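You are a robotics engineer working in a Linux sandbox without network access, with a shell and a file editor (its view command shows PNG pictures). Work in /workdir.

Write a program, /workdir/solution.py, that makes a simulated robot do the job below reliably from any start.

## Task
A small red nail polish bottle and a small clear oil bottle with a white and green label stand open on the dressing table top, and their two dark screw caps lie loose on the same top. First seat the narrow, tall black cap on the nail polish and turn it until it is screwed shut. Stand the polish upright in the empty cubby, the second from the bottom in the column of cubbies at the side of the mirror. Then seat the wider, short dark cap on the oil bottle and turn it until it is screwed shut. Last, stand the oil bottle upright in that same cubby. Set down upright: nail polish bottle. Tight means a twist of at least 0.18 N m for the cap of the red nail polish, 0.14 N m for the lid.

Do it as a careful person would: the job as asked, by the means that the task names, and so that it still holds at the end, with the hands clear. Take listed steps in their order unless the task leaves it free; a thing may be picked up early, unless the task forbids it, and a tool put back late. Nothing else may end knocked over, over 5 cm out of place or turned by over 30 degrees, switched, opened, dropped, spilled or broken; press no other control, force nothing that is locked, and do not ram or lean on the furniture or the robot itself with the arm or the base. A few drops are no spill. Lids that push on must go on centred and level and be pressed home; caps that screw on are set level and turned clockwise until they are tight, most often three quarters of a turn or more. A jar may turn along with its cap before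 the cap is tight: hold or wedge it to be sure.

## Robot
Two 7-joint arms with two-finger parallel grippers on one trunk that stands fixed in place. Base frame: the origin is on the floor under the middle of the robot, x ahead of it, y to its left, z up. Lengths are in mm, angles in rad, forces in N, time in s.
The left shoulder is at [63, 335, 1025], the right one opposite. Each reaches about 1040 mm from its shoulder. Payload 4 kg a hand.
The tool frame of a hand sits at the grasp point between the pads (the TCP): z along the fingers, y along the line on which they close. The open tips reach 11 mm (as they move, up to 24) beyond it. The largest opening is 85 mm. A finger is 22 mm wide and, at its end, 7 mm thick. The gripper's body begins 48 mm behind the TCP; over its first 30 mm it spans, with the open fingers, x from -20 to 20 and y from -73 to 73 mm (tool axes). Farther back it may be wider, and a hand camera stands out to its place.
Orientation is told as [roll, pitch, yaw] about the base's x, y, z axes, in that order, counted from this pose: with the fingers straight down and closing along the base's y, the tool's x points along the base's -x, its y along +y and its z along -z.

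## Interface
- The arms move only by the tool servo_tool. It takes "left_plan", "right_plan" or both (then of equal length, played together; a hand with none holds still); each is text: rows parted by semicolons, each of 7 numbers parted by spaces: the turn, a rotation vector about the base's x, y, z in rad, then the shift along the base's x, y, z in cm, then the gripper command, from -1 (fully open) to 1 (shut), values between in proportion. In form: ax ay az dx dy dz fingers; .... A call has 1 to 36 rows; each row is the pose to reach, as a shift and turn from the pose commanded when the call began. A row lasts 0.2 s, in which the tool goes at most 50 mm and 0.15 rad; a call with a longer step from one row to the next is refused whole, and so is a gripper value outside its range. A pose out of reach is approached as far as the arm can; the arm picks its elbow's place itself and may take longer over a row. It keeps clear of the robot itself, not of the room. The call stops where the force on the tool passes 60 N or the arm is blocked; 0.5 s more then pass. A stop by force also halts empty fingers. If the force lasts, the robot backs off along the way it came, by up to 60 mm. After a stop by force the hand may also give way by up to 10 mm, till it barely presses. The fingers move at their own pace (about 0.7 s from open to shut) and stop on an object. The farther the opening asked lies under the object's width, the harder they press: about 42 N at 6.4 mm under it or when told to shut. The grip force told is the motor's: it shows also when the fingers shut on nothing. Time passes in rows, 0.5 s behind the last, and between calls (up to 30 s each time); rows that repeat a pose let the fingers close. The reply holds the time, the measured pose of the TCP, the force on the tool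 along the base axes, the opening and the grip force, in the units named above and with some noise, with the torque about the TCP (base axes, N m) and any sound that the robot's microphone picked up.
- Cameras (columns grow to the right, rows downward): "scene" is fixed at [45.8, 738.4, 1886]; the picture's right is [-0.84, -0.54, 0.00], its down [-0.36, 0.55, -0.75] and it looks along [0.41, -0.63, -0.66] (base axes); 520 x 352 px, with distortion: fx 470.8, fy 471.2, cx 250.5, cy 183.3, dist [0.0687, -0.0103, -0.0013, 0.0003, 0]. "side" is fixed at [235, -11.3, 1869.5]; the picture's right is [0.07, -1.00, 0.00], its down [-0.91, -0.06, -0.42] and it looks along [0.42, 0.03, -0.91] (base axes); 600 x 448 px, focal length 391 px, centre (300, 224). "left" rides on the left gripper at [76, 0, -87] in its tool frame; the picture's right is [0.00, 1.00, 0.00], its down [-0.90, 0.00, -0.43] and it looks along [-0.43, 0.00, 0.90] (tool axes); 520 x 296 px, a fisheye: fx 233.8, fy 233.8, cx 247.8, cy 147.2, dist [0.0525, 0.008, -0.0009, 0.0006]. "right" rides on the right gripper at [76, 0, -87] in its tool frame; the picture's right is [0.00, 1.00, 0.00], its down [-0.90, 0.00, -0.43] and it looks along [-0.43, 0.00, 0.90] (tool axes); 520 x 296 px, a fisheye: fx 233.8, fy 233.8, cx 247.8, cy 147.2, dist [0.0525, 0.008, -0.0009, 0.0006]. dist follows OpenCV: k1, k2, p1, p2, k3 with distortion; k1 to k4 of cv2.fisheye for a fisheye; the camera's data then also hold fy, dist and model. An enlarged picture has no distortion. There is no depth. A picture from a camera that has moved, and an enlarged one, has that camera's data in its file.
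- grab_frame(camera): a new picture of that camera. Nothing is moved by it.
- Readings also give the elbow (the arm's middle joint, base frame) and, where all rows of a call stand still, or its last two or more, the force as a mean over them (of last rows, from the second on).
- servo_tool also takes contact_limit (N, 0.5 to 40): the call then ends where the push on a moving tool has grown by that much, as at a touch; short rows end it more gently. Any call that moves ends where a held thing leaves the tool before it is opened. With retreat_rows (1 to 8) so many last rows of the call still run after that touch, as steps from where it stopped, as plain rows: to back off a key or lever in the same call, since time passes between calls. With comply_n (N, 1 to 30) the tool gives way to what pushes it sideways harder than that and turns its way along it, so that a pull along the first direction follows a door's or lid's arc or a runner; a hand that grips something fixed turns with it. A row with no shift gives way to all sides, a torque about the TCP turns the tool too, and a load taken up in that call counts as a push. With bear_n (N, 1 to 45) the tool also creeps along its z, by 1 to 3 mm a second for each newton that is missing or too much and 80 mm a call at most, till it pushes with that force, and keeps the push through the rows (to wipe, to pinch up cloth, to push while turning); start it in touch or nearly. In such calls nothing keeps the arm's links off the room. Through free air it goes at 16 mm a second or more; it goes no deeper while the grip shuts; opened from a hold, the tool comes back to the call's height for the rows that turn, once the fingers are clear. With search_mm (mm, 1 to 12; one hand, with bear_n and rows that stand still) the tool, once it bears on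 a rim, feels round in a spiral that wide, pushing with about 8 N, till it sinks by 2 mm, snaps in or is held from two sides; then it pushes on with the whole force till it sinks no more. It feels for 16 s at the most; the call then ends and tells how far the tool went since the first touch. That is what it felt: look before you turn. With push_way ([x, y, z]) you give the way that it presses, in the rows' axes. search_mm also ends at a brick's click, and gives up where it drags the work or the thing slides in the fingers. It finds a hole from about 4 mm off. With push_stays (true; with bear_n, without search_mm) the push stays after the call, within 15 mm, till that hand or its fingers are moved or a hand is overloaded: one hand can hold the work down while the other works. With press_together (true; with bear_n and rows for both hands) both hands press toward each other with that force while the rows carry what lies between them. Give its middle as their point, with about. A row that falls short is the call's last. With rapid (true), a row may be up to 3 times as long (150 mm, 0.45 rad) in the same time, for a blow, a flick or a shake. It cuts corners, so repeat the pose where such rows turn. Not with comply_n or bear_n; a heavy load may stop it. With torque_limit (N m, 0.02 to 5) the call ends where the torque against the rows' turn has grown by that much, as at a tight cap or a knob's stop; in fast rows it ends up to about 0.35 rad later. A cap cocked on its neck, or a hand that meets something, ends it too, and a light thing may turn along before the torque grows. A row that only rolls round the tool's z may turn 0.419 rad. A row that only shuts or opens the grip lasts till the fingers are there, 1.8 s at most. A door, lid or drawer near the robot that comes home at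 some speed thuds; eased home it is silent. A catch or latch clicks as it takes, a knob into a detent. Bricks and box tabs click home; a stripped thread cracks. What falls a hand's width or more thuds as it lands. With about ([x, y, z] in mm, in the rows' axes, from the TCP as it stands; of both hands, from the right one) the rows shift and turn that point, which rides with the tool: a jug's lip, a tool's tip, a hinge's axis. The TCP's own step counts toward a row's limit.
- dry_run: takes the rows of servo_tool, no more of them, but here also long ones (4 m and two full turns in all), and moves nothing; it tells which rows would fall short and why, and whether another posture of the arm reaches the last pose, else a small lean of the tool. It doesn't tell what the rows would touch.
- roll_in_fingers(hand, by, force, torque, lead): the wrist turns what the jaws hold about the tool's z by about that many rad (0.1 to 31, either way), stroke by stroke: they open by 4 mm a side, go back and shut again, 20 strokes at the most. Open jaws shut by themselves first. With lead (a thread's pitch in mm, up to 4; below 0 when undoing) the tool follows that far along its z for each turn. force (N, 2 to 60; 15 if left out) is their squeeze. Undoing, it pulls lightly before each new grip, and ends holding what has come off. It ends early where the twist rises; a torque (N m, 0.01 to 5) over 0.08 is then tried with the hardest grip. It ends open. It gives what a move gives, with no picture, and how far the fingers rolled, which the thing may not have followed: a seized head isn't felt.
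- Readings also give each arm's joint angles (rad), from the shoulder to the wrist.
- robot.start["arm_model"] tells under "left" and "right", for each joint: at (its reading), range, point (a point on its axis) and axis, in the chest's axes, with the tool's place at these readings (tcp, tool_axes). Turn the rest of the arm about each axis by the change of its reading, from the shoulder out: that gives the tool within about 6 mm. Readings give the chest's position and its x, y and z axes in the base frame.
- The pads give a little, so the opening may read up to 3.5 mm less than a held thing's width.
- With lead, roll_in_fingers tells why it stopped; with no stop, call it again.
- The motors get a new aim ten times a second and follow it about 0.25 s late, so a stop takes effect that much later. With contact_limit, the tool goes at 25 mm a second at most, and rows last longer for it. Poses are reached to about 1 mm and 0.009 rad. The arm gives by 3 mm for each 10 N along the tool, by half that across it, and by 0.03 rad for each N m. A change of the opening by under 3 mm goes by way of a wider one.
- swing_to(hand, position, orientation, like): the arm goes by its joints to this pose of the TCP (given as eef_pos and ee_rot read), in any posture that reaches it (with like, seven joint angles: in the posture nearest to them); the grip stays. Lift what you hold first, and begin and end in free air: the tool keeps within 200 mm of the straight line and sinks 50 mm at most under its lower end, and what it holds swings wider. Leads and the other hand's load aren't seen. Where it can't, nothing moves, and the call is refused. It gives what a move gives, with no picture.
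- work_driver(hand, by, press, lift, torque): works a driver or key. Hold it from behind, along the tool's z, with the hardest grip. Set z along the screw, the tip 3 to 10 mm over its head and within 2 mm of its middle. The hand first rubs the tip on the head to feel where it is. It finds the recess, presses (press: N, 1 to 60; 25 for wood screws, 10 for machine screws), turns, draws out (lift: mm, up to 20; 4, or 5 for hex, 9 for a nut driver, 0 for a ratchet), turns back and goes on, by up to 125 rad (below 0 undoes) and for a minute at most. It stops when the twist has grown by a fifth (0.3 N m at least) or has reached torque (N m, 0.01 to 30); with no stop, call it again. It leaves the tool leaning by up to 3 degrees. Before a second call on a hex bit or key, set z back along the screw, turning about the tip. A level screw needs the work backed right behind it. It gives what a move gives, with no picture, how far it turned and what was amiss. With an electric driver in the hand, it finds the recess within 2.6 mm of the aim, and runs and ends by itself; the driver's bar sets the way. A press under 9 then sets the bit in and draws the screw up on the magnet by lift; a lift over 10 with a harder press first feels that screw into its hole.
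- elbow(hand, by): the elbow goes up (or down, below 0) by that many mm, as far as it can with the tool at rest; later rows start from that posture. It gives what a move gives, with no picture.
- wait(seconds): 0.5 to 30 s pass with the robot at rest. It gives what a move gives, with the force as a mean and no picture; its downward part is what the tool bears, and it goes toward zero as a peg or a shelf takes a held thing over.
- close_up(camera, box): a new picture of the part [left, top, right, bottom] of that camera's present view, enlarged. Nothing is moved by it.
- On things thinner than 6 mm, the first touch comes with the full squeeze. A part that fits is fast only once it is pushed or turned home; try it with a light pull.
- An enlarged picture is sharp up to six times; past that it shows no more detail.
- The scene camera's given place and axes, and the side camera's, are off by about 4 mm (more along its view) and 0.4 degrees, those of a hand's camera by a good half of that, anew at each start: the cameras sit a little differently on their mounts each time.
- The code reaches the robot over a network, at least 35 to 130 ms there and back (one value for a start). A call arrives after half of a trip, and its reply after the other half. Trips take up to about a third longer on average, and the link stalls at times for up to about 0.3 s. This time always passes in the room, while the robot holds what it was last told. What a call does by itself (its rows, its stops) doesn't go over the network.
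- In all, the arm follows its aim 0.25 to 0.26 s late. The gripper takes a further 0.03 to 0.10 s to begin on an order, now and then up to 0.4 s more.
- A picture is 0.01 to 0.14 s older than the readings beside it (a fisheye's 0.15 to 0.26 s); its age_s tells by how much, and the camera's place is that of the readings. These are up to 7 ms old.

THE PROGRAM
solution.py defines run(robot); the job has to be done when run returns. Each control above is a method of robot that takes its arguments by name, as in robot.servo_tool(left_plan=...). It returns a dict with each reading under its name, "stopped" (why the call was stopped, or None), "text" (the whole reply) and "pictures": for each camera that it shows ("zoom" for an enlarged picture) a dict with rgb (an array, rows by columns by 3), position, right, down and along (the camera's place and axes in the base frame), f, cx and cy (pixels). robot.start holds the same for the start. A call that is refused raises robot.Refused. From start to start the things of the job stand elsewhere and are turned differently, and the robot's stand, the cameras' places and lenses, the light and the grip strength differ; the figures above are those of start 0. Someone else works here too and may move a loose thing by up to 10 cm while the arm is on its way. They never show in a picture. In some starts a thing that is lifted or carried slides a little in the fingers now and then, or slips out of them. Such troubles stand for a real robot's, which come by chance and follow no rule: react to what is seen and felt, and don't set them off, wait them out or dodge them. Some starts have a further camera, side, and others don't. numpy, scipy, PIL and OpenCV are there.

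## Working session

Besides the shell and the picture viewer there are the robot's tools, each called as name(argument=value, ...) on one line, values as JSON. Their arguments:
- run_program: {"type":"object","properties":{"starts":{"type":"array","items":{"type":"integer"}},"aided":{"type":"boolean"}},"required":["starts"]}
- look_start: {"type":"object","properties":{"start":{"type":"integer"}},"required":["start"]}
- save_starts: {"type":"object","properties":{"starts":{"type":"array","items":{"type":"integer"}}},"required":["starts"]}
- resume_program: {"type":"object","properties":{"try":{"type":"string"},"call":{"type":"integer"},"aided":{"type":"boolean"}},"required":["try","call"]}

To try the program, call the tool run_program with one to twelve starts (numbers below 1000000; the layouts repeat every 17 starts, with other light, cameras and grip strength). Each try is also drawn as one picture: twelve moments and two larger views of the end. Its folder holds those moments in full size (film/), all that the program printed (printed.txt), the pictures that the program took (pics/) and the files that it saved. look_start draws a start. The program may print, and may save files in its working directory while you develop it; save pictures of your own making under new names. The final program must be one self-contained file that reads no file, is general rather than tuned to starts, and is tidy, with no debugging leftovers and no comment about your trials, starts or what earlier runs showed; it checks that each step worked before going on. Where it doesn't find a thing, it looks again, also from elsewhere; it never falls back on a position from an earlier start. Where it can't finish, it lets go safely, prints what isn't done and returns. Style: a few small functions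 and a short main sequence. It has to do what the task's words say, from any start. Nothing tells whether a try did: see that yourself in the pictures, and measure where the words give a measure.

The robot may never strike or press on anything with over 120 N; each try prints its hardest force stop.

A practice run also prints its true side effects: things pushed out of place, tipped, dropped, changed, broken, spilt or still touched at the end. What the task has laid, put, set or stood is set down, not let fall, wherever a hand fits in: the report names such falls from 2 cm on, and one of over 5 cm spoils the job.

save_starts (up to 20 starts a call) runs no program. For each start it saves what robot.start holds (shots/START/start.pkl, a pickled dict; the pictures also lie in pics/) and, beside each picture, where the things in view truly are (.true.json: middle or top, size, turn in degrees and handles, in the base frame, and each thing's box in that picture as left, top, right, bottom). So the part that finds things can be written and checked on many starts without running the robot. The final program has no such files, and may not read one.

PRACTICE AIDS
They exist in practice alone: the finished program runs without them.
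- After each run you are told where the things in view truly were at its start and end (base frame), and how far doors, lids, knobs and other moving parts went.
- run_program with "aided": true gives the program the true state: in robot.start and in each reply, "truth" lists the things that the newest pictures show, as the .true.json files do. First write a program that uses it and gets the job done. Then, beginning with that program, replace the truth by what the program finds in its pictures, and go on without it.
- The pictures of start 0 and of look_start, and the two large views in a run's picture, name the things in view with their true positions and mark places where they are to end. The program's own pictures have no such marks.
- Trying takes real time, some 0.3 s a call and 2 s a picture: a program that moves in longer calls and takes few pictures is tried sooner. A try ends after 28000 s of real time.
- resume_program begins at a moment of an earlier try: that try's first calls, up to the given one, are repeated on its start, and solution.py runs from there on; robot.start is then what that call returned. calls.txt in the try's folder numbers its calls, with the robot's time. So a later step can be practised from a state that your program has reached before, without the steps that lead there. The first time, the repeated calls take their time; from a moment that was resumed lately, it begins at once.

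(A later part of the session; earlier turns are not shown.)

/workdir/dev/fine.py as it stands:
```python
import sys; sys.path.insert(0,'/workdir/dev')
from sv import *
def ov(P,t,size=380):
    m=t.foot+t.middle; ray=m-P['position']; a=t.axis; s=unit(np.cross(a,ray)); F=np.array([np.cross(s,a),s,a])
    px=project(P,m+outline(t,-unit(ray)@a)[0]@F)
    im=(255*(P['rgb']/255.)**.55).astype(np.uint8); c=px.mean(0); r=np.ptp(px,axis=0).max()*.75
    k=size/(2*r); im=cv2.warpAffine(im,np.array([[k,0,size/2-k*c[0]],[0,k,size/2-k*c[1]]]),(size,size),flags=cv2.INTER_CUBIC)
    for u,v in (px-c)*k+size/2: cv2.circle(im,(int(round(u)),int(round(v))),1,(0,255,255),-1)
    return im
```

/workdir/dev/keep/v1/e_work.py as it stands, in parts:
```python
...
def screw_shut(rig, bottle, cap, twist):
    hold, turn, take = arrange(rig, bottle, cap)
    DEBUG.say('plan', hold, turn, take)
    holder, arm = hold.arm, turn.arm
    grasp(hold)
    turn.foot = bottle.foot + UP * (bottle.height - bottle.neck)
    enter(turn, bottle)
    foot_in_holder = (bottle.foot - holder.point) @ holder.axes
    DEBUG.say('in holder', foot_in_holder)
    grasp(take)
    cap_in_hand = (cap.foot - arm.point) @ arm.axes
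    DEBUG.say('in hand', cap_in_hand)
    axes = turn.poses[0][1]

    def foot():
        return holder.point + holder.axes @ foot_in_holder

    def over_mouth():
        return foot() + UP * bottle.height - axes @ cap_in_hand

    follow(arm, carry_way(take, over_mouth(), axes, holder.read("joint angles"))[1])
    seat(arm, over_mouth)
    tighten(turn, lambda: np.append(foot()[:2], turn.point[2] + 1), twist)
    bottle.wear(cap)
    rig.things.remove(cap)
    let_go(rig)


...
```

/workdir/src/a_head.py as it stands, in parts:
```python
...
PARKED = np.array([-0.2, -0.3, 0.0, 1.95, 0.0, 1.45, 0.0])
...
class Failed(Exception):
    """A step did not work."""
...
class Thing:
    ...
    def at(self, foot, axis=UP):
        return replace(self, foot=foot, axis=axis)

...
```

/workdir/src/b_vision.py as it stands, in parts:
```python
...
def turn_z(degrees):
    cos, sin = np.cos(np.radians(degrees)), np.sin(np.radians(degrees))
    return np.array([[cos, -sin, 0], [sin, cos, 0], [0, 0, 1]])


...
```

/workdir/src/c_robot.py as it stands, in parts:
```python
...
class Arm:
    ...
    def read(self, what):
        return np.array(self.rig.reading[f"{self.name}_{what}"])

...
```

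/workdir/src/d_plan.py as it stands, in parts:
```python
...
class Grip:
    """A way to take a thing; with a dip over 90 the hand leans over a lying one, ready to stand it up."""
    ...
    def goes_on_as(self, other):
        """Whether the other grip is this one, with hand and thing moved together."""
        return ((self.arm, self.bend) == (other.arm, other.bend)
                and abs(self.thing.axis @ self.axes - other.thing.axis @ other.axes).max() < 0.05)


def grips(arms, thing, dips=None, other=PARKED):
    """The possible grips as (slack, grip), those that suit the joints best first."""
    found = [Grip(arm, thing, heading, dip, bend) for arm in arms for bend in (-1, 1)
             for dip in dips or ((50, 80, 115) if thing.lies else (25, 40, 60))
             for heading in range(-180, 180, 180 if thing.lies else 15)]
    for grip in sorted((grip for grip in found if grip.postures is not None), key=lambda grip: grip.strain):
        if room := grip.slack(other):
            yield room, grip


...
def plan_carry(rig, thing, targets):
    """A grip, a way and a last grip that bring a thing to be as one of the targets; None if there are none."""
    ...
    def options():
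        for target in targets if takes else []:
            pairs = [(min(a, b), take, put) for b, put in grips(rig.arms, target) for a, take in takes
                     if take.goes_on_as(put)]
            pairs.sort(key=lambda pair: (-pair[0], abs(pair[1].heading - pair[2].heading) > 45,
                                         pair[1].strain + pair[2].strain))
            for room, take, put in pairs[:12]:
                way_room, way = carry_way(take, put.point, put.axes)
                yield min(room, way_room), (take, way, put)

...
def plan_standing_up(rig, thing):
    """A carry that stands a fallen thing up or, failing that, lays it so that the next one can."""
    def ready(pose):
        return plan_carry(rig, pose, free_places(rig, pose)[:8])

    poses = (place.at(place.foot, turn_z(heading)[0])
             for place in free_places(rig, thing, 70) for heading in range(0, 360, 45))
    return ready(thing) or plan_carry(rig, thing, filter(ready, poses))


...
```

```bash
cd /workdir && cat src/e_work.py; cat dev/debug.py dev/build.sh
```

```text
# ---------------------------------------------------------------- looking

def find_dresser(rig):
    """Set the dresser's frame from the pictures; the hands turn and look again if it is not clear."""
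    pics = [rig.reading["pictures"][name] for name in ("left", "right", "scene")]
    for turn in (0.7, -1.4, 0.0):
        fit, pose = fit_dresser(pics, rough_dresser_pose(pics))
        if fit > 0.27:
            rig.overview = [dict(pic) for pic in pics]
            rig.reframe(pose, rig.overview)
            return
        for arm in rig.arms:
            arm.slide(UP * 30, UP * turn)
            pics.append(arm.picture())
    raise Failed("the dresser was not found")


def look(arm, thing, reach):
    """Find the thing in a close-up of the place where it was, and tell how far off that place it is."""
    arm.rig.call("wait", seconds=0.5)  # a picture is older than its readings, so the hand must be at rest
    pic = arm.close_up(thing.foot + thing.middle, reach + thing.height / 2 + 15)
    fit, seen = fit_thing(pic, thing, reach)
    DEBUG.look(arm, thing, pic, fit, seen)
    if fit < thing.least_fit:
        raise Failed(f"the {thing.name} is not where it was expected")
    shift, thing.foot, thing.axis = seen.foot - thing.foot, seen.foot, seen.axis
    return shift


def view_table(arm, earlier):
    """Close-ups of the whole top from a new viewpoint."""
    park(arm.rig.other(arm))
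    travel(arm, viewpoint(arm, table_grid(140).reshape(-1, 3)[:12], earlier))
    return [arm.close_up(np.array([(FRONT + HUTCH) / 2, y, TOP + 15]), 200)
            for y in np.linspace(RIGHT + 130, LEFT - 160, 3)]


def confirm(arm, thing, views, grid):
    """Look closely at the likeliest places for the thing; its foot stays None if it is at none."""
    axes = [UP] if thing.lost_at is None else [UP] + [turn_z(heading)[0] for heading in range(0, 360, 15)]
    fits = np.array([np.mean([grid_fits(pics, thing.at(None, axis), grid) for pics in views], axis=0) for axis in axes])
    if thing.lost_at is not None:
        fits[1:] -= 0.03 + np.linalg.norm((grid - thing.lost_at)[..., :2], axis=2) / 2500
    fits[:, KDTree(loose_points(arm.rig, thing.name)).query(grid + UP * 10)[0] < 8] = 0
    for _ in range(3):
        pose, row, column = np.unravel_index(fits.argmax(), fits.shape)
        thing.axis, thing.foot = axes[pose], grid[row, column]
        DEBUG.say('likely', thing.name, thing.axis, thing.foot, fits.max(), fits[0].max())
        with contextlib.suppress(Failed):
            look(arm, thing, 8)
            return
        fits[:, np.linalg.norm(grid - thing.foot, axis=2) < 20] = 0
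    thing.foot = None


def survey(rig):
    """Find the things on the table and what else lies there, from as many viewpoints as it takes."""
    wanted = [thing for thing in rig.things if not thing.shelved]
    for thing in wanted:
        thing.foot = None
    views = []
    for arm in rig.arms * 3:
        views.append(view_table(arm, [pics[0]["position"] for pics in views] or NOTHING))
        if len(views) == 2:
            pics = sum(views, rig.overview)
            rig.reframe(fit_dresser(pics, np.zeros(3), (5.0, 2.0, 1.0))[1], pics)
        for thing in wanted:
            if len(views) > 1 and thing.foot is None:
                confirm(arm, thing, views, table_grid(3.0))
        if all(thing.foot is not None for thing in wanted):
            rig.clutter = find_clutter(sum(views, []), wanted)
            return
    raise Failed(f"the {next(thing.name for thing in wanted if thing.foot is None)} was not found")


def search_cubby(rig, bottle):
    """Look into the cubby for the bottle; its foot stays None unless it stands there."""
    bottle.foot, middle = None, np.array([HUTCH + 30, 0, SHELF])
    for _, grip in itertools.islice(grips(rig.arms, bottle.at(middle), [25]), 0, 6, 2):
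        approach(grip)
        views = [[grip.arm.close_up(middle + UP * 40, 130)]]
        confirm(grip.arm, bottle, views, level_grid((HUTCH, WALL - 20), (-HALF_CUBBY, HALF_CUBBY), SHELF, 3.0))
        if bottle.shelved and not bottle.lies:
            return
        bottle.foot = None


# ---------------------------------------------------------------- handling

def park(arm):
    travel(arm, PARKED)


def approach(grip):
    """Bring the open hand to where a grip begins."""
    arm = grip.arm
    if arm.rig.other(arm).grip is None:
        park(arm.rig.other(arm))
    arm.fingers(grip.opening)
    travel(arm, grip.postures[0])


def measure(grip, thing):
    """Measure where the thing is, from where a grip begins."""
    arm, first = grip.arm, grip.arm.axes
    look(arm, thing, 16)
    if grip.dip == 90:  # a second look with the hand turned cancels the camera's own offset
        arm.move(*grip.poses[1])
        offset = np.linalg.solve((arm.axes - first)[:2, :2], look(arm, thing, 8)[:2])
        DEBUG.say('offset', offset)
        if np.linalg.norm(offset) > 7:
            raise Failed(f"the {thing.name} has moved")
        thing.foot = thing.foot - np.append(arm.axes[:2, :2] @ offset, 0)


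def grasp(grip):
    """Take the thing with full force, after a last look at it."""
    arm, thing = grip.arm, grip.thing
    approach(grip)
    measure(grip, thing)
    grip.aim()
    arm.grip = grip
    arm.move(*grip.poses[-2])
    if np.linalg.norm(look(arm, thing, 10)) > 7:
        raise Failed(f"the {thing.name} has moved")
    if grip.dip != 90:
        grip.aim()
    arm.move(grip.point, grip.axes, step=10, contact_limit=6)
    arm.fingers(0)
    check_grip(arm)
    thing.foot = grip.foot - arm.axes[:, 1] * ((grip.foot - arm.point) @ arm.axes[:, 1]) * [1, 1, 0]


def holds(arm):
    return arm.opening == 0 and -6 < arm.read("gripper_width") - arm.grip.thing.width < 2.5


def check_grip(arm):
    if not holds(arm):
        raise Failed(f"the {arm.name} hand does not hold the {arm.grip.thing.name}")


def follow(arm, way):
    """Carry the held thing through the poses, noting the way back."""
    for point, axes in way:
        arm.trail.append((arm.point, arm.axes))
        arm.move(point, axes)
        check_grip(arm)


def touch_down(arm, height, beyond=7):
    """Lower the held thing until it bears on something, which is expected at this height of the tool."""
    while arm.point[2] > height - beyond:
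        before = arm.point[2]
        stopped = arm.slide(-UP * min(24, before - height + beyond + 1), step=0.7, contact_limit=2)
        check_grip(arm)
        DEBUG.say('touch', stopped, arm.point[2] - height)
        if stopped and (arm.point[2] < height + 2 or before - arm.point[2] < 1.5):
            return
    raise Failed(f"the {arm.grip.thing.name} met nothing to stand on")


def release(arm):
    """Open the hand and draw it back the way such a grip comes in."""
    grip, arm.grip, arm.trail = arm.grip, None, []
    arm.fingers(grip.opening)
    for point in way_out(arm.point, arm.axes, grip.thing):
        arm.slide(point - arm.point, step=15)


def let_go(rig):
    """Put back what a hand still carries, and free both hands, the upper one first."""
    for arm in sorted((arm for arm in rig.arms if arm.grip), key=lambda arm: -arm.grip.dip):
        with contextlib.suppress(Failed):
            if holds(arm) and arm.trail:
                (point, axes), *rest = arm.trail
                follow(arm, [*rest[::-1], (point + UP * 15, axes)])
                touch_down(arm, point[2])
        if not holds(arm):
            arm.grip.thing.lost_at = arm.point
        release(arm)


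def carry(thing, plan):
    """Set the thing down as planned, and see that it rests there."""
    if not plan:
        raise Failed(f"no way to carry the {thing.name}")
    take, way, put = plan
    DEBUG.say('carry', thing.name, take, put)
    grasp(take)
    follow(take.arm, carry_way(take, put.point, put.axes)[1] or way)
    touch_down(take.arm, put.point[2])
    thing.foot, thing.axis, thing.lost_at = put.foot, put.thing.axis, put.foot
    release(take.arm)
    look(take.arm, thing, 14)
    thing.lost_at = thing.foot if thing.lies else None


# ---------------------------------------------------------------- screwing a cap on

def arrange(rig, bottle, cap):
    """Bring bottle and cap to where one hand can hold the bottle and the other can fetch and turn the cap."""
    for _ in range(5):
        hold, turn = plan_workplace(rig, bottle, cap)
        if hold.thing is not bottle:
            carry(bottle, plan_carry(rig, bottle, [hold.thing]))
            continue
        room, take = plan_fetch(hold, turn, cap) if cap in rig.things else (1, None)
        if room > 0.25:
            return hold, turn, take
        carry(cap, plan_carry(rig, cap, places_to_fetch_from(hold, turn, cap)))
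    raise Failed(f"the {bottle.name} and its cap could not be brought within reach")


def seat(take, axes, mouth):
    """Fetch the cap, lower it on the neck and feel round till it has sunk over it; mouth() is the neck's top."""
    arm = take.arm
    grasp(take)
    reach = axes @ arm.axes.T @ (take.thing.foot - arm.point)
    DEBUG.say('in hand', reach)
    follow(arm, carry_way(take, mouth() - reach, axes, arm.rig.other(arm).read("joint angles"))[1] or [])
    rim = (mouth() - reach)[2]
    for radius in (2.5, 3.5, 5.0):
        arm.move(np.append((mouth() - reach)[:2], rim + 9), step=10)
        touch_down(arm, rim, beyond=17)
        rim = max(rim, arm.point[2])
        if arm.point[2] > rim - 3.2:
            arm.play([(np.zeros(3), np.zeros(3))] * 3, bear_n=3, search_mm=radius)
            check_grip(arm)
        DEBUG.say('seat', radius, arm.point - mouth() + reach, rim - (mouth() - reach)[2], arm.rig.reading['stopped'])
        if arm.point[2] < rim - 3.2:
            arm.trail = []
            return
    raise Failed("the cap did not sink over the neck")


def felt_twist(arm):
    """The clockwise twist that the hand puts on the cap, as a mean over some readings."""
    return np.mean([arm.rig.call("wait", seconds=0.5)[f"{arm.name}_wrist_torque"][2] for _ in range(6)])


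def regrip(turn, mouth):
    """Open a little, turn back to the start of a stroke, and take the cap again."""
    arm, arm.grip = turn.arm, turn
    arm.fingers(turn.thing.width + 10)
    arm.move(np.append(mouth()[:2], turn.point[2] + 1), turn.poses[0][1])
    arm.fingers(0)
    check_grip(arm)


def tighten(turn, mouth, twist):
    """Turn the seated cap clockwise till it takes well over the twist."""
    arm, felt = turn.arm, []
    for _ in range(8):
        regrip(turn, mouth)
        stopped = arm.slide(np.zeros(3), -UP * np.radians(STROKE), bear_n=3, torque_limit=0.08)
        DEBUG.say('stroke', stopped, (arm.point - mouth())[:2], arm.point[2] - turn.point[2], arm.read('wrist_torque'), arm.read('gripper_width'))
        if stopped:
            break
    for _ in range(3):
        regrip(turn, mouth)
        for _ in range(10):
            arm.slide(np.zeros(3), -UP * np.clip(1.6 * twist - max(felt[-1:] or [0]), 0.06, 0.15))
            felt.append(felt_twist(arm))
            DEBUG.say('twist', felt[-1], arm.read('ft_force'), arm.read('grasp_force'))
            if felt[-1] > 1.4 * twist:
                return
        if np.mean(sorted(felt)[-3:]) > 1.15 * twist:
            return
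    raise Failed(f"the {turn.thing.name} took only {max(felt):.2f} N m")


def screw_shut(rig, bottle, cap, twist):
    """One hand holds the bottle; the other seats the cap, unless it is on already, and turns it."""
    hold, turn, take = arrange(rig, bottle, cap)
    DEBUG.say('plan', hold, turn, take)
    holder = hold.arm
    grasp(hold)
    turn.foot = bottle.foot + UP * bottle.seat
    approach(turn)
    measure(turn, bottle)
    mouth_in_holder = (bottle.foot + UP * bottle.height - holder.point) @ holder.axes
    DEBUG.say('in holder', (bottle.foot - holder.point) @ holder.axes)

    def mouth():
        return holder.point + holder.axes @ mouth_in_holder

    if take:
        seat(take, turn.poses[0][1], mouth)
        bottle.wear(cap)
        rig.things.remove(cap)
    tighten(turn, mouth, twist)
    let_go(rig)


def shelve(rig, bottle):
    """Stand the bottle in the cubby: the first one to a side, the second as far from it as is easy."""
    taken = [thing.foot[1] for thing in rig.things if thing.shelved]
    sides = np.sign(taken[0]) * np.array([-25, -15, -35, -45]) if taken else (45, 35, -45, -35)
    places = [bottle.at(np.array([HUTCH + depth, y, SHELF])) for depth in (52, 42, 32) for y in sides]
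    if not bottle.shelved:
        carry(bottle, plan_carry(rig, bottle, places))


def finish(rig, *bottles):
    """See that the bottles still stand in the cubby, and draw the hands back."""
    for bottle in bottles:
        search_cubby(rig, bottle)
        if not bottle.shelved:
            raise Failed(f"the {bottle.name} does not stand in the cubby")
    for arm in rig.arms:
        park(arm)


# ---------------------------------------------------------------- the job

def take_stock(rig, bottle):
    """Look afresh, first in the cubby if the bottle was lost there, and stand up what has fallen over."""
    if bottle.lost_at is not None and bottle.lost_at[2] >= SHELF:
        search_cubby(rig, bottle)
    survey(rig)
    for thing in rig.things * 3:
        if thing.lies:
            carry(thing, plan_standing_up(rig, thing))


def attempt(rig, step, bottle, *rest):
    """Do a step; if it goes wrong, let go, take stock and try again."""
    for tries in range(6):
        try:
            if tries or bottle.foot is None:
                take_stock(rig, bottle)
            return step(rig, bottle, *rest)
        except Failed as why:
            print(f"Trying again: {why}.")
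            DEBUG.failed(rig)
            let_go(rig)
    raise Failed("it failed again and again")


def run(robot):
    polish, tall_cap, oil, short_cap = things = make_things()
    rig = Rig(robot, things)
    steps = {"screw the nail polish shut": (screw_shut, polish, tall_cap, 0.18),
             "stand the nail polish in the cubby": (shelve, polish),
             "screw the oil bottle shut": (screw_shut, oil, short_cap, 0.14),
             "stand the oil bottle in the cubby": (shelve, oil),
             "see both bottles stand and clear the hands": (finish, polish, oil)}
    try:
        find_dresser(rig)
        for name in list(steps):
            attempt(rig, *steps[name])
            DEBUG.say('done', name)
            del steps[name]
    except Failed as why:
        print(f"Not done: {'; '.join(steps)} ({why}).")
    DEBUG.end(rig)


class DEBUG:
    import time, pickle
    rig = None; t0 = time.time(); n = 0; log = open('log.txt', 'w', buffering=1); looks = []; step = 0
    full = open('full.txt', 'w', buffering=1)
    NAMES = {'nail polish': 'nail polish bottle', 'tall cap': 'cap of the red nail polish', 'oil bottle': 'oil dropper bottle', 'short cap': 'lid'}
    @staticmethod
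    def f(v):
        if isinstance(v, Grip): return f'<{v.arm.name} {v.foot.round()[:2]} h{v.heading:.0f} d{v.dip} b{v.bend}>'
        if isinstance(v, np.ndarray): return str(np.round(v, 2).tolist())
        if isinstance(v, float): return '%.3f' % v
        return str(v)[:260]
    @staticmethod
    def say(*a):
        print('#%d %.0fs r%.0f' % (DEBUG.n, DEBUG.rig.reading['time_s'], DEBUG.time.time() - DEBUG.t0), *map(DEBUG.f, a), file=DEBUG.log)
    @staticmethod
    def look(arm, thing, pic, fit, seen):
        T = [(arm.rig.from_base(t['centre']), t.get('tilt')) for t in arm.rig.reading.get('truth', []) if t['name'] == DEBUG.NAMES[thing.name] and t['centre'][2] < 1250]
        k = len(DEBUG.looks); DEBUG.looks.append(k); foot = seen.foot
        DEBUG.say('look%d' % k, arm.name, thing.name, fit, foot, 'moved', (foot - thing.foot)[:2], *(('err', (foot - T[0][0])[:2], T[0][0][2], T[0][1]) if T else ()), *(('axis', seen.axis) if seen.lies else ()))
        DEBUG.pickle.dump((pic, thing.__dict__, seen.__dict__, fit, T), open('look%02d.pkl' % k, 'wb'))
    @staticmethod
    def failed(rig):
        import sys, traceback
        e = sys.exc_info(); DEBUG.say('FAILED', e[1], [f.name for f in traceback.extract_tb(e[2])][1:])
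    @staticmethod
    def end(rig):
        DEBUG.say('end')
    @staticmethod
    def checkpoint(rig):
        DEBUG.pickle.dump(dict(step=DEBUG.step, things=[t.__dict__ for t in DEBUG.things], kept=[t.name for t in rig.things], start=DEBUG.start,
                               rig={k: getattr(rig, k) for k in ('axes', 'origin', 'clutter', 'overview')}, openings=[a.opening for a in rig.arms],
                               reading={k: v for k, v in rig.reading.items() if k != 'pictures'}), open('ck%03d.pkl' % DEBUG.n, 'wb'))


_call = Rig.call
def _logged(self, control, **k):
    DEBUG.rig = self
    try:
        r = _call(self, control, **k)
    except Failed as e:
        DEBUG.say('   refused:', e); raise
    DEBUG.n += 1
    short = {a: (v.split(';')[-1] + ' x%d' % len(v.split(';')) if isinstance(v, str) and ';' in v else np.round(v, 2).tolist() if isinstance(v, list) else v) for a, v in k.items()}
    print('#%d' % DEBUG.n, control, short, '\n   ', r['text'].replace('\n', ' | ')[:1500], file=DEBUG.full)
    if r.get('stopped') and control in ('servo_tool', 'swing_to') and not {'contact_limit', 'bear_n'} & set(k): DEBUG.say('   stopped:', r['stopped'])
    if control == 'swing_to':
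        a = self.arms[k['hand'] == 'right']; d = abs(a.read('joint angles') - k['like']).max()
        if d > 0.3: DEBUG.say('   swing off', a.name, a.read('joint angles'), np.array(k['like']))
    return r
Rig.call = _logged
_init = Rig.__init__
def _i(self, robot, things):
    DEBUG.things = list(things); DEBUG.start = dict(robot.start); DEBUG.rig = self; _init(self, robot, things)
Rig.__init__ = _i
_attempt, _take_stock = attempt, take_stock
def attempt(rig, *a):
    DEBUG.checkpoint(rig); _attempt(rig, *a); DEBUG.step += 1
def take_stock(rig, *a):
    DEBUG.checkpoint(rig); _take_stock(rig, *a)
#!/bin/bash
# build.sh [extra files]: concatenates the sources into solution.py
cd /workdir; cat src/*.py "$@" > solution.py; python3 -c "import ast;ast.parse(open('/workdir/solution.py').read())"; wc -l solution.py
```

```bash
cd /workdir && cat dev/t_lie.py dev/t_plan.py dev/util.py dev/data.py dev/looks.py; ls; ls runs; ls runs/017; ls runs/017/* | head -40
```

```text
import sys; sys.path.insert(0,'/workdir/dev')
from t_plan import *
R=np.random.default_rng(int(sys.argv[1])); bad=0
for i in range(int(sys.argv[2])):
    s=R.integers(17); rig,things=setup(s); k=R.integers(4); t=things[k]
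    if k in (0,2): t.wear(things[k+1]); rig.things.remove(things[k+1])
    if k>1: rig.things.remove(things[0]); rig.things.remove(things[1])
    while True:
        t.foot=np.array([R.uniform(-345,-110),R.uniform(-90,330),TOP]); h=round(R.uniform(0,360)); t.axis=turn_z(h)[:,0]
        if cdist(t.foot+t.points,loose_points(rig,t.name)).min()>8: break
    t0=time.time(); OUT.clear(); head=f'{s} {t.name} {t.foot.round()[:2]} h{h}'
    try:
        for _ in range(3):
            if t.lies: carry(t,plan_standing_up(rig,t))
        print(head,len(OUT),t.lies,[o.split()[-1] for o in OUT],'t%.0f'%(time.time()-t0),flush=True)
    except Failed as e: print(head,'FAILED',len(list(grips(rig.arms,t))),'t%.0f'%(time.time()-t0),flush=True)
import sys,time,glob; sys.path.insert(0,'/workdir/dev')
from data import load
exec(''.join(open(f).read() for f in sorted(glob.glob('/workdir/src/*.py'))))
class Fake:
    Refused=RuntimeError
def clutter():
    B=[(-310,-195,410,435,22),(-200,-125,358,490,46),(-175,-125,535,662,46),(-82,-56,200,670,46),(-68,-56,-88,-10,34)]
    return np.array([(x,y,750+z) for a,b,c,d,h in B for x in np.arange(a,b+1,10) for y in np.arange(c,d+1,10) for z in range(10,h+1,12)],float)
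def gs(g): return f'{g.arm.name[0]}{g.foot.round().astype(int)[:2]}h{g.heading:.0f}d{g.dip}b{g.bend}'
def setup(s):
    d,T,R,o=load(s); f=Fake(); f.start=d
    things=make_things(); rig=Rig(f,things[:]); rig.axes,rig.origin=R,o; rig.clutter=clutter()
    for t,n in ((things[0],'nail polish bottle'),(things[2],'oil dropper bottle')): t.foot=rig.from_base(T[n]['centre'])*[1,1,0]+UP*TOP
    things[1].foot=np.array([-299,241,TOP]); things[3].foot=np.array([-289,1,TOP])
    return rig,things
rng=np.random.default_rng(0); OUT=[]
def carry(thing,plan):
    if not plan: raise Failed('no carry '+thing.name)
    a,w,b=plan; OUT.append(f'{thing.name[:4]} {gs(a)}>{gs(b)} lift{round(w[0][0][2]-a.point[2])} s{min(a.slack(),b.slack(),carry_way(a,b.point,b.axes)[0]):.1f}'); thing.axis=b.thing.axis; thing.foot=b.foot+rng.normal(size=3)*[2,2,0]
def whole(rig,things):
    ok=True
    for bottle,cap in (things[:2],things[2:]):
      t0=time.time(); OUT.clear()
      try:
        hold,turn,take=arrange(rig,bottle,cap); w=carry_way(take,turn.point+UP*(bottle.height-bottle.seat),turn.poses[0][1],hold.postures[-1])
        OUT.append(f'HOLD {gs(hold)} s{hold.slack():.1f} off{turn.heading-hold.heading} s{best(turning_grips(hold,cap))[0]:.1f} take h{take.heading} s{plan_fetch(hold,turn,cap)[0]:.1f} lift{round(w[1][0][0][2]-take.point[2])}')
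        bottle.wear(cap); rig.things.remove(cap); shelve(rig,bottle)
      except Failed as e: OUT.append(f'FAILED {e}'); ok=False
      print('    ',' | '.join(OUT),'t%.0f'%(time.time()-t0))
    return ok
if __name__=='__main__':
  for s in map(int,sys.argv[1:]):
    rig,things=setup(s); print('start',s); whole(rig,things)
import warnings; warnings.simplefilter('ignore')
def G(w): return float(np.clip(1-w/42.5,-1,1))
def go(b,h,p,R,flip):
    q=ik2(h,np.array(p,float),R,flip)
    o=b.swing(h,p,R,q); print(h,'swing',q.round(2),'->',o[h+'_joint angles'],o['stopped'],o['time_s'])
def rep(b,h,tag):
    o=b.last; print(tag,h,o['time_s'],o[h+'_eef_pos'],o[h+'_ee_rot'],'F',o[h+'_ft_force'],'T',o[h+'_wrist_torque'],'w',o[h+'_gripper_width'],o[h+'_grasp_force'],o['stopped'], '|',' / '.join(l for l in o['text'].split('\n') if not l.startswith(('left_','right_','chest','time_s'))))
def truth(b,names):
    for t in b.last.get('truth',[]):
        if t['name'] in names and t['centre'][2]<1200: print('    ',t)
def zoom(b,cam,X,w,name):
    P=b.last['P_'+cam]; p,R=b.pose(cam)
    Q=dict(P,position=p+R@[76,0,-87],right=R@[0,1,0],down=R@[-.903,0,-.43],along=R@[-.43,0,.903])
    u,v=project(Q,X)[0]; b.pic(cam,[u-w,v-w,u+w,v+w],name)
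N=['nail polish bottle','cap of the red nail polish']

def rows(b,h,L,**k):
    return b.call('servo_tool',**{h+'_plan':';'.join(' '.join('%.4f'%v for v in r) for r in L)},**k)
def settle(b,h,p,R,n=5,tol=.3):
    for i in range(n):
        b.move(h,p,R); e=b.pose(h)[0]-p; print('   settle',e.round(1))
        if np.linalg.norm(e[:2])<tol: break
def resume(robot):
    b=Bot(robot); b.grip=dict(left=1.,right=1.)
    for h in ('left','right'): b.last['P_'+h]=dict(f=233.8,fy=233.8,cx=247.8,cy=147.2,dist=[0.0525, 0.008, -0.0009, 0.0006],model='fisheye')
    return b
def brief(b,tag):
    o=b.last; print(tag,o['time_s'],o['left_eef_pos'],o['left_ee_rot'][2],'F',o['left_ft_force'],'T',o['left_wrist_torque'][2],o['right_wrist_torque'][2],'w',o['left_gripper_width'],o['right_gripper_width'],(o['stopped'] or '')[:150])
def tr(b):
    b.pic('right'); print('     ',[(t['centre'],t['yaw'],t['tilt']) for t in b.last['truth'] if t['name'] in N])
import json,pickle,glob,sys
sys.path.insert(0,'/workdir/dev')
from base import *
def load(s):
    d=pickle.load(open(f'/workdir/shots/{s}/start.pkl','rb'))
    T={}
    for f in glob.glob(f'/workdir/shots/{s}/pics/*.true.json'):
        for t in json.load(open(f))['things']: T[t['name']]=t
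    c=T['second hutch cubby']
    R=Rot.from_euler('z',c['yaw']+90,degrees=True).as_matrix(); o=np.array(c['top'])*[1,1,0]
    return d,T,R,o
def warp(P,pts):
    sh=pts.shape[:2]; uv=project(P,pts.reshape(-1,3)).reshape(*sh,2).astype(np.float32)
    return cv2.remap(P['rgb'],uv[...,0],uv[...,1],cv2.INTER_CUBIC)
def grid(im,a0,da,b0,db,step=50):
    im=im.copy();h,w=im.shape[:2]
    for v in range(-2000,2500,step):
        r=int(round((v-a0)/da)); c=int(round((v-b0)/db))
        if 0<=r<h: im[r,::6]=(255,255,0); cv2.putText(im,str(v),(0,r-2),0,.35,(255,255,0))
        if 0<=c<w: im[::6,c]=(255,255,0); cv2.putText(im,str(v),(c+2,10),0,.35,(255,255,0))
    return im
import sys; sys.path.insert(0,'/workdir/dev')
from fine import *
d=sys.argv[1]; sel=[int(a) for a in sys.argv[2:]]; ims=[]
for f in sorted(glob.glob(d+'/look*.pkl')):
    k=int(f.split('look')[-1][:-4])
    if sel and k not in sel: continue
    P,old,seen,fit,T=pickle.load(open(f,'rb'))
    im=ov(P,Thing(**seen),250); cv2.putText(im,f'{k} {fit:.2f}',(2,14),0,.5,(255,255,0)); ims.append(im)
ims+=[0*ims[0]]*(-len(ims)%6)
cv2.imwrite('/tmp/m.png',np.vstack([np.hstack(ims[i:i+6]) for i in range(0,len(ims),6)])[...,::-1])
dev
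pics
runs
shots
solution.py
src
start0
002_start0
003_start7
004_start7
005_start11
006_start11
007_start11
008_start11
009_start11
010_start11
012_start1
012_start8
013_start0
013_start10
013_start11
013_start12
013_start13
013_start2
013_start3
013_start4
013_start5
013_start6
013_start7
013_start9
014_start14
014_start15
014_start16
014_start17
014_start18
014_start21
014_start23
014_start24
014_start27
014_start42
014_start59
014_start76
015_start13
016_start13
017_start0
017_start1
017_start2
017_start3
017_start4
017_start6
017_start7
017_start8ls: cannot access 'runs/017': No such file or directory
ls: cannot access 'runs/017/*': No such file or directory
```

```bash
cd /workdir && python3 - <<'E'
import re
p='src/d_plan.py'; s=open(p).read()
s=s.replace('''def grips(arms, thing, dips=None, other=PARKED):
    """The possible grips as (slack, grip), those that suit the joints best first."""
    found = [Grip(arm, thing, heading, dip, bend) for arm in arms for bend in (-1, 1)
             for dip in dips or ((50, 80, 115) if thing.lies else (25, 40, 60))
             for heading in range(-180, 180, 180 if thing.lies else 15)]
    for grip in sorted((grip for grip in found if grip.postures is not None), key=lambda grip: grip.strain):
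''','''def grips(arms, thing, dips=None, other=PARKED, wanted=bool):
    """The possible grips as (slack, grip), those that suit the joints best first."""
    found = [Grip(arm, thing, heading, dip, bend) for arm in arms for bend in (-1, 1)
             for dip in dips or ((50, 80, 115) if thing.lies else (25, 40, 60))
             for heading in range(-180, 180, 180 if thing.lies else 15)]
    found = [grip for grip in found if wanted(grip) and grip.postures is not None]
    for grip in sorted(found, key=lambda grip: grip.strain):
''')
s=s.replace('''            pairs = [(min(a, b), take, put) for b, put in grips(rig.arms, target) for a, take in takes
                     if take.goes_on_as(put)]
''','''            puts = grips(rig.arms, target, wanted=lambda put: any(take.goes_on_as(put) for _, take in takes))
            pairs = [(min(a, b), take, put) for b, put in puts for a, take in takes if take.goes_on_as(put)]
''')
s=s.replace('''    def ready(pose):
        return plan_carry(rig, pose, free_places(rig, pose)[:8])

    poses = (place.at(place.foot, turn_z(heading)[0])
             for place in free_places(rig, thing, 70) for heading in range(0, 360, 45))
    return ready(thing) or plan_carry(rig, thing, filter(ready, poses))
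''','''    def ready(pose):
        return any(grips(rig.arms, pose, [115])) and plan_carry(rig, pose, free_places(rig, pose)[:24:3])

    poses = (place.at(place.foot, turn_z(heading)[0])
             for place in free_places(rig, thing, 70)[::3] for heading in range(0, 360, 30))
    return ready(thing) or plan_carry(rig, thing, itertools.islice(filter(ready, poses), 16))
''')
open(p,'w').write(s)
p='src/e_work.py'; s=open(p).read()
s=s.replace('''    """Carry the held thing through the poses, noting the way back."""
    for point''','''    """Carry the held thing through the poses, noting the way back."""
    if not way:
        raise Failed(f"no free way for the {arm.grip.thing.name}")
    for point''')
s=s.replace('''.read("joint angles"))[1] or [])''','''.read("joint angles"))[1])''')
open(p,'w').write(s)
E
export OMP_NUM_THREADS=1
(timeout 500 python3 dev/t_lie.py 1 20 > /tmp/lie1.txt 2>&1 &) ; timeout 500 python3 dev/t_lie.py 2 20 > /tmp/lie2.txt 2>&1; cat /tmp/lie1.txt /tmp/lie2.txt
```

```text
8 oil bottle [-122.  -29.] h342 2 False ['s0.6', 's1.0'] t9
4 tall cap [-246.  258.] h147 1 False ['s1.0'] t0
10 oil bottle [-339.  226.] h194 1 False ['s1.0'] t0
13 tall cap [-160.   37.] h163 1 False ['s1.0'] t0
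16 nail polish [-250.   -5.] h94 FAILED 0 t0
0 short cap [-279.  114.] h353 2 False ['s1.0', 's1.0'] t1
12 short cap [-175.  137.] h100 1 False ['s1.0'] t0
12 nail polish [-117.  127.] h42 2 False ['s1.0', 's1.0'] t4
7 oil bottle [-162.  167.] h330 FAILED 5 t6
14 tall cap [-275.  252.] h33 2 False ['s1.0', 's1.0'] t2
5 oil bottle [-174.  -11.] h20 2 False ['s1.0', 's1.0'] t1
9 tall cap [-243.  191.] h152 1 False ['s0.7'] t1
3 oil bottle [-118.  197.] h141 FAILED 0 t0
0 nail polish [-264.  125.] h321 2 False ['s1.0', 's1.0'] t1
14 short cap [-270.  298.] h170 1 False ['s1.0'] t0
9 oil bottle [-320.  -46.] h73 1 False ['s1.0'] t0
7 short cap [-185.  267.] h232 1 False ['s1.0'] t0
7 tall cap [-224.  159.] h310 2 False ['s1.0', 's1.0'] t1
3 tall cap [-135.  168.] h299 FAILED 0 t0
7 tall cap [-182.   52.] h188 1 False ['s1.0'] t0
0 nail polish [-321.  -74.] h253 1 False ['s1.0'] t0
9 tall cap [-134.  261.] h139 1 False ['s0.6'] t1
11 short cap [-206.  232.] h147 1 False ['s1.0'] t0
6 nail polish [-319.  -82.] h300 1 False ['s1.0'] t0
6 nail polish [-239.  115.] h223 1 False ['s0.3'] t5
10 oil bottle [-200.  123.] h347 2 False ['s1.0', 's0.9'] t5
9 nail polish [-275.  299.] h282 1 False ['s1.0'] t0
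1 nail polish [-275.  -86.] h298 1 False ['s1.0'] t0
8 nail polish [-331.  322.] h161 1 False ['s1.0'] t0
```

```bash
cd /workdir && wc -l /tmp/lie1.txt /tmp/lie2.txt; cat > /tmp/prof.py <<'E'
import sys,faulthandler; faulthandler.dump_traceback_later(45,exit=True)
sys.argv=['x','2','20']
exec(open('/workdir/dev/t_lie.py').read().replace("    try:","    print('>',head,flush=True)\n    try:"))
E
OMP_NUM_THREADS=1 python3 /tmp/prof.py 2>&1 | tail -25
```

```text
  13 /tmp/lie1.txt
  20 /tmp/lie2.txt
  33 total
7 short cap [-185.  267.] h232 1 False ['s1.0'] t0
> 7 tall cap [-224.  159.] h310
7 tall cap [-224.  159.] h310 2 False ['s1.0', 's1.0'] t1
> 3 tall cap [-135.  168.] h299
3 tall cap [-135.  168.] h299 FAILED 0 t0
> 7 tall cap [-182.   52.] h188
7 tall cap [-182.   52.] h188 1 False ['s1.0'] t0
> 0 nail polish [-321.  -74.] h253
0 nail polish [-321.  -74.] h253 1 False ['s1.0'] t0
> 9 tall cap [-134.  261.] h139
9 tall cap [-134.  261.] h139 1 False ['s0.6'] t1
> 11 short cap [-206.  232.] h147
11 short cap [-206.  232.] h147 1 False ['s1.0'] t0
> 6 nail polish [-319.  -82.] h300
6 nail polish [-319.  -82.] h300 1 False ['s1.0'] t0
> 6 nail polish [-239.  115.] h223
6 nail polish [-239.  115.] h223 1 False ['s0.3'] t5
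> 10 oil bottle [-200.  123.] h347
10 oil bottle [-200.  123.] h347 2 False ['s1.0', 's0.9'] t5
> 9 nail polish [-275.  299.] h282
9 nail polish [-275.  299.] h282 1 False ['s1.0'] t0
> 1 nail polish [-275.  -86.] h298
1 nail polish [-275.  -86.] h298 1 False ['s1.0'] t0
> 8 nail polish [-331.  322.] h161
8 nail polish [-331.  322.] h161 1 False ['s1.0'] t0
```

```bash
cd /workdir && cat /tmp/lie1.txt | tail -8; export OMP_NUM_THREADS=1; (timeout 560 python3 dev/t_plan.py 0 1 2 3 4 5 6 7 8 > /tmp/p1.txt 2>&1 &) ; timeout 560 python3 dev/t_plan.py 9 10 11 12 13 14 15 16 > /tmp/p2.txt 2>&1; sleep 45; cat /tmp/p1.txt /tmp/p2.txt
```

```text
0 nail polish [-152.  197.] h283 2 False ['s1.0', 's1.0'] t1
14 nail polish [-156.  -10.] h29 FAILED 8 t7
3 short cap [-143.  278.] h170 2 False ['s0.5', 's1.0'] t9
10 tall cap [-343.  181.] h259 1 False ['s1.0'] t0
7 short cap [-279.    0.] h230 1 False ['s1.0'] t0
14 short cap [-119.  -27.] h174 1 False ['s1.0'] t0
5 short cap [-246.  158.] h9 2 False ['s1.0', 's1.0'] t1
8 oil bottle [-129.  257.] h319 2 False ['s0.8', 's1.0'] t5
start 9
     nail l[-282  146]h45d60b1>l[-284  -68]h0d60b1 lift50 s1.0 | HOLD r[-284  -68]h90d10b-1 s1.0 off-30 s1.0 take h-30 s1.0 lift54 | nail r[-284  -68]h90d25b-1>r[-17 -45]h-30d25b-1 lift15 s1.0 t34
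     HOLD l[-214  126]h-75d22b-1 s1.0 off0 s1.0 take h30 s1.0 lift94 | oil  r[-214  126]h-15d25b-1>r[-17  15]h0d25b-1 lift15 s1.0 t2
start 10
     nail l[-175  313]h60d25b-1>l[-319  142]h60d25b-1 lift50 s1.0 | tall l[-299  241]h15d25b-1>l[-319  247]h15d25b-1 lift15 s1.0 | HOLD r[-322  141]h30d10b-1 s1.0 off0 s1.0 take h45 s1.0 lift54 | nail r[-322  141]h60d25b-1>r[-17  45]h30d25b-1 lift15 s1.0 t12
     HOLD r[-344  -57]h135d22b-1 s1.0 off0 s0.9 take h75 s1.0 lift94 | oil  r[-344  -57]h45d25b-1>r[-17 -15]h0d25b-1 lift15 s1.0 t2
start 11
     HOLD r[-320  294]h15d10b-1 s1.0 off0 s1.0 take h-45 s1.0 lift54 | nail r[-320  294]h75d25b-1>r[-17  35]h30d25b-1 lift15 s1.0 t2
     HOLD l[-318   86]h15d10b-1 s1.0 off0 s1.0 take h-15 s1.0 lift94 | oil  r[-318   86]h-15d25b-1>r[-27 -25]h-15d25b-1 lift15 s1.0 t4
start 12
     tall r[-299  241]h90d25b-1>r[-249  107]h45d25b-1 lift15 s1.0 | HOLD l[-233  -35]h90d10b-1 s1.0 off0 s1.0 take h90 s1.0 lift54 | nail l[-233  -35]h90d25b-1>l[-17  45]h30d25b-1 lift15 s1.0 t27
     oil  r[-140  249]h60d25b-1>r[-214  247]h90d25b-1 lift15 s1.0 | HOLD r[-213  247]h30d22b-1 s1.0 off0 s1.0 take h15 s1.0 lift180 | oil  r[-213  247]h45d25b-1>r[-17 -15]h0d25b-1 lift15 s1.0 t7
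start 13
     nail r[-213  122]h90d25b-1>r[-319  107]h45d25b-1 lift50 s1.0 | HOLD r[-316  104]h30d10b-1 s1.0 off0 s1.0 take h30 s1.0 lift54 | nail r[-316  104]h45d25b-1>r[-17  45]h30d25b-1 lift15 s1.0 t13
     HOLD r[-307  -65]h0d22b-1 s1.0 off0 s1.0 take h30 s1.0 lift94 | oil  r[-307  -65]h0d25b-1>r[-17 -15]h0d25b-1 lift15 s1.0 t2
start 14
     HOLD r[-332  319]h45d10b-1 s1.0 off0 s1.0 take h-15 s0.7 lift54 | nail r[-332  319]h60d25b-1>r[-17  45]h30d25b-1 lift15 s1.0 t2
     HOLD r[-312  134]h45d22b-1 s1.0 off0 s1.0 take h-30 s1.0 lift94 | oil  r[-312  134]h45d25b-1>r[-17 -15]h0d25b-1 lift15 s1.0 t2
start 15
     tall l[-299  241]h15d25b-1>l[-284  -68]h45d25b-1 lift100 s1.0 | HOLD r[-288  146]h15d10b-1 s1.0 off0 s1.0 take h0 s1.0 lift54 | nail r[-288  146]h60d25b-1>r[-17  45]h30d25b-1 lift15 s1.0 t5
     oil  r[-231  259]h75d25b-1>r[-319  177]h75d25b-1 lift15 s1.0 | HOLD r[-320  175]h60d22b-1 s1.0 off0 s1.0 take h-30 s1.0 lift180 | oil  l[-320  175]h-30d25b1>l[-27 -25]h-15d25b1 lift15 s1.0 t14
start 16
     HOLD r[-334   -9]h0d10b-1 s0.8 off0 s1.0 take h30 s1.0 lift89 | nail r[-334   -9]h15d25b-1>r[-17  45]h30d25b-1 lift15 s1.0 t1
     HOLD l[-296   49]h-30d22b-1 s1.0 off0 s1.0 take h105 s0.6 lift180 | oil  r[-296   49]h30d25b-1>r[-17 -15]h0d25b-1 lift15 s1.0 t3
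```

```bash
cd /workdir && sleep 20; cat /tmp/p1.txt; pgrep -f t_plan; dev/build.sh dev/debug.py
```

```text
4684
4686
1222 solution.py
```

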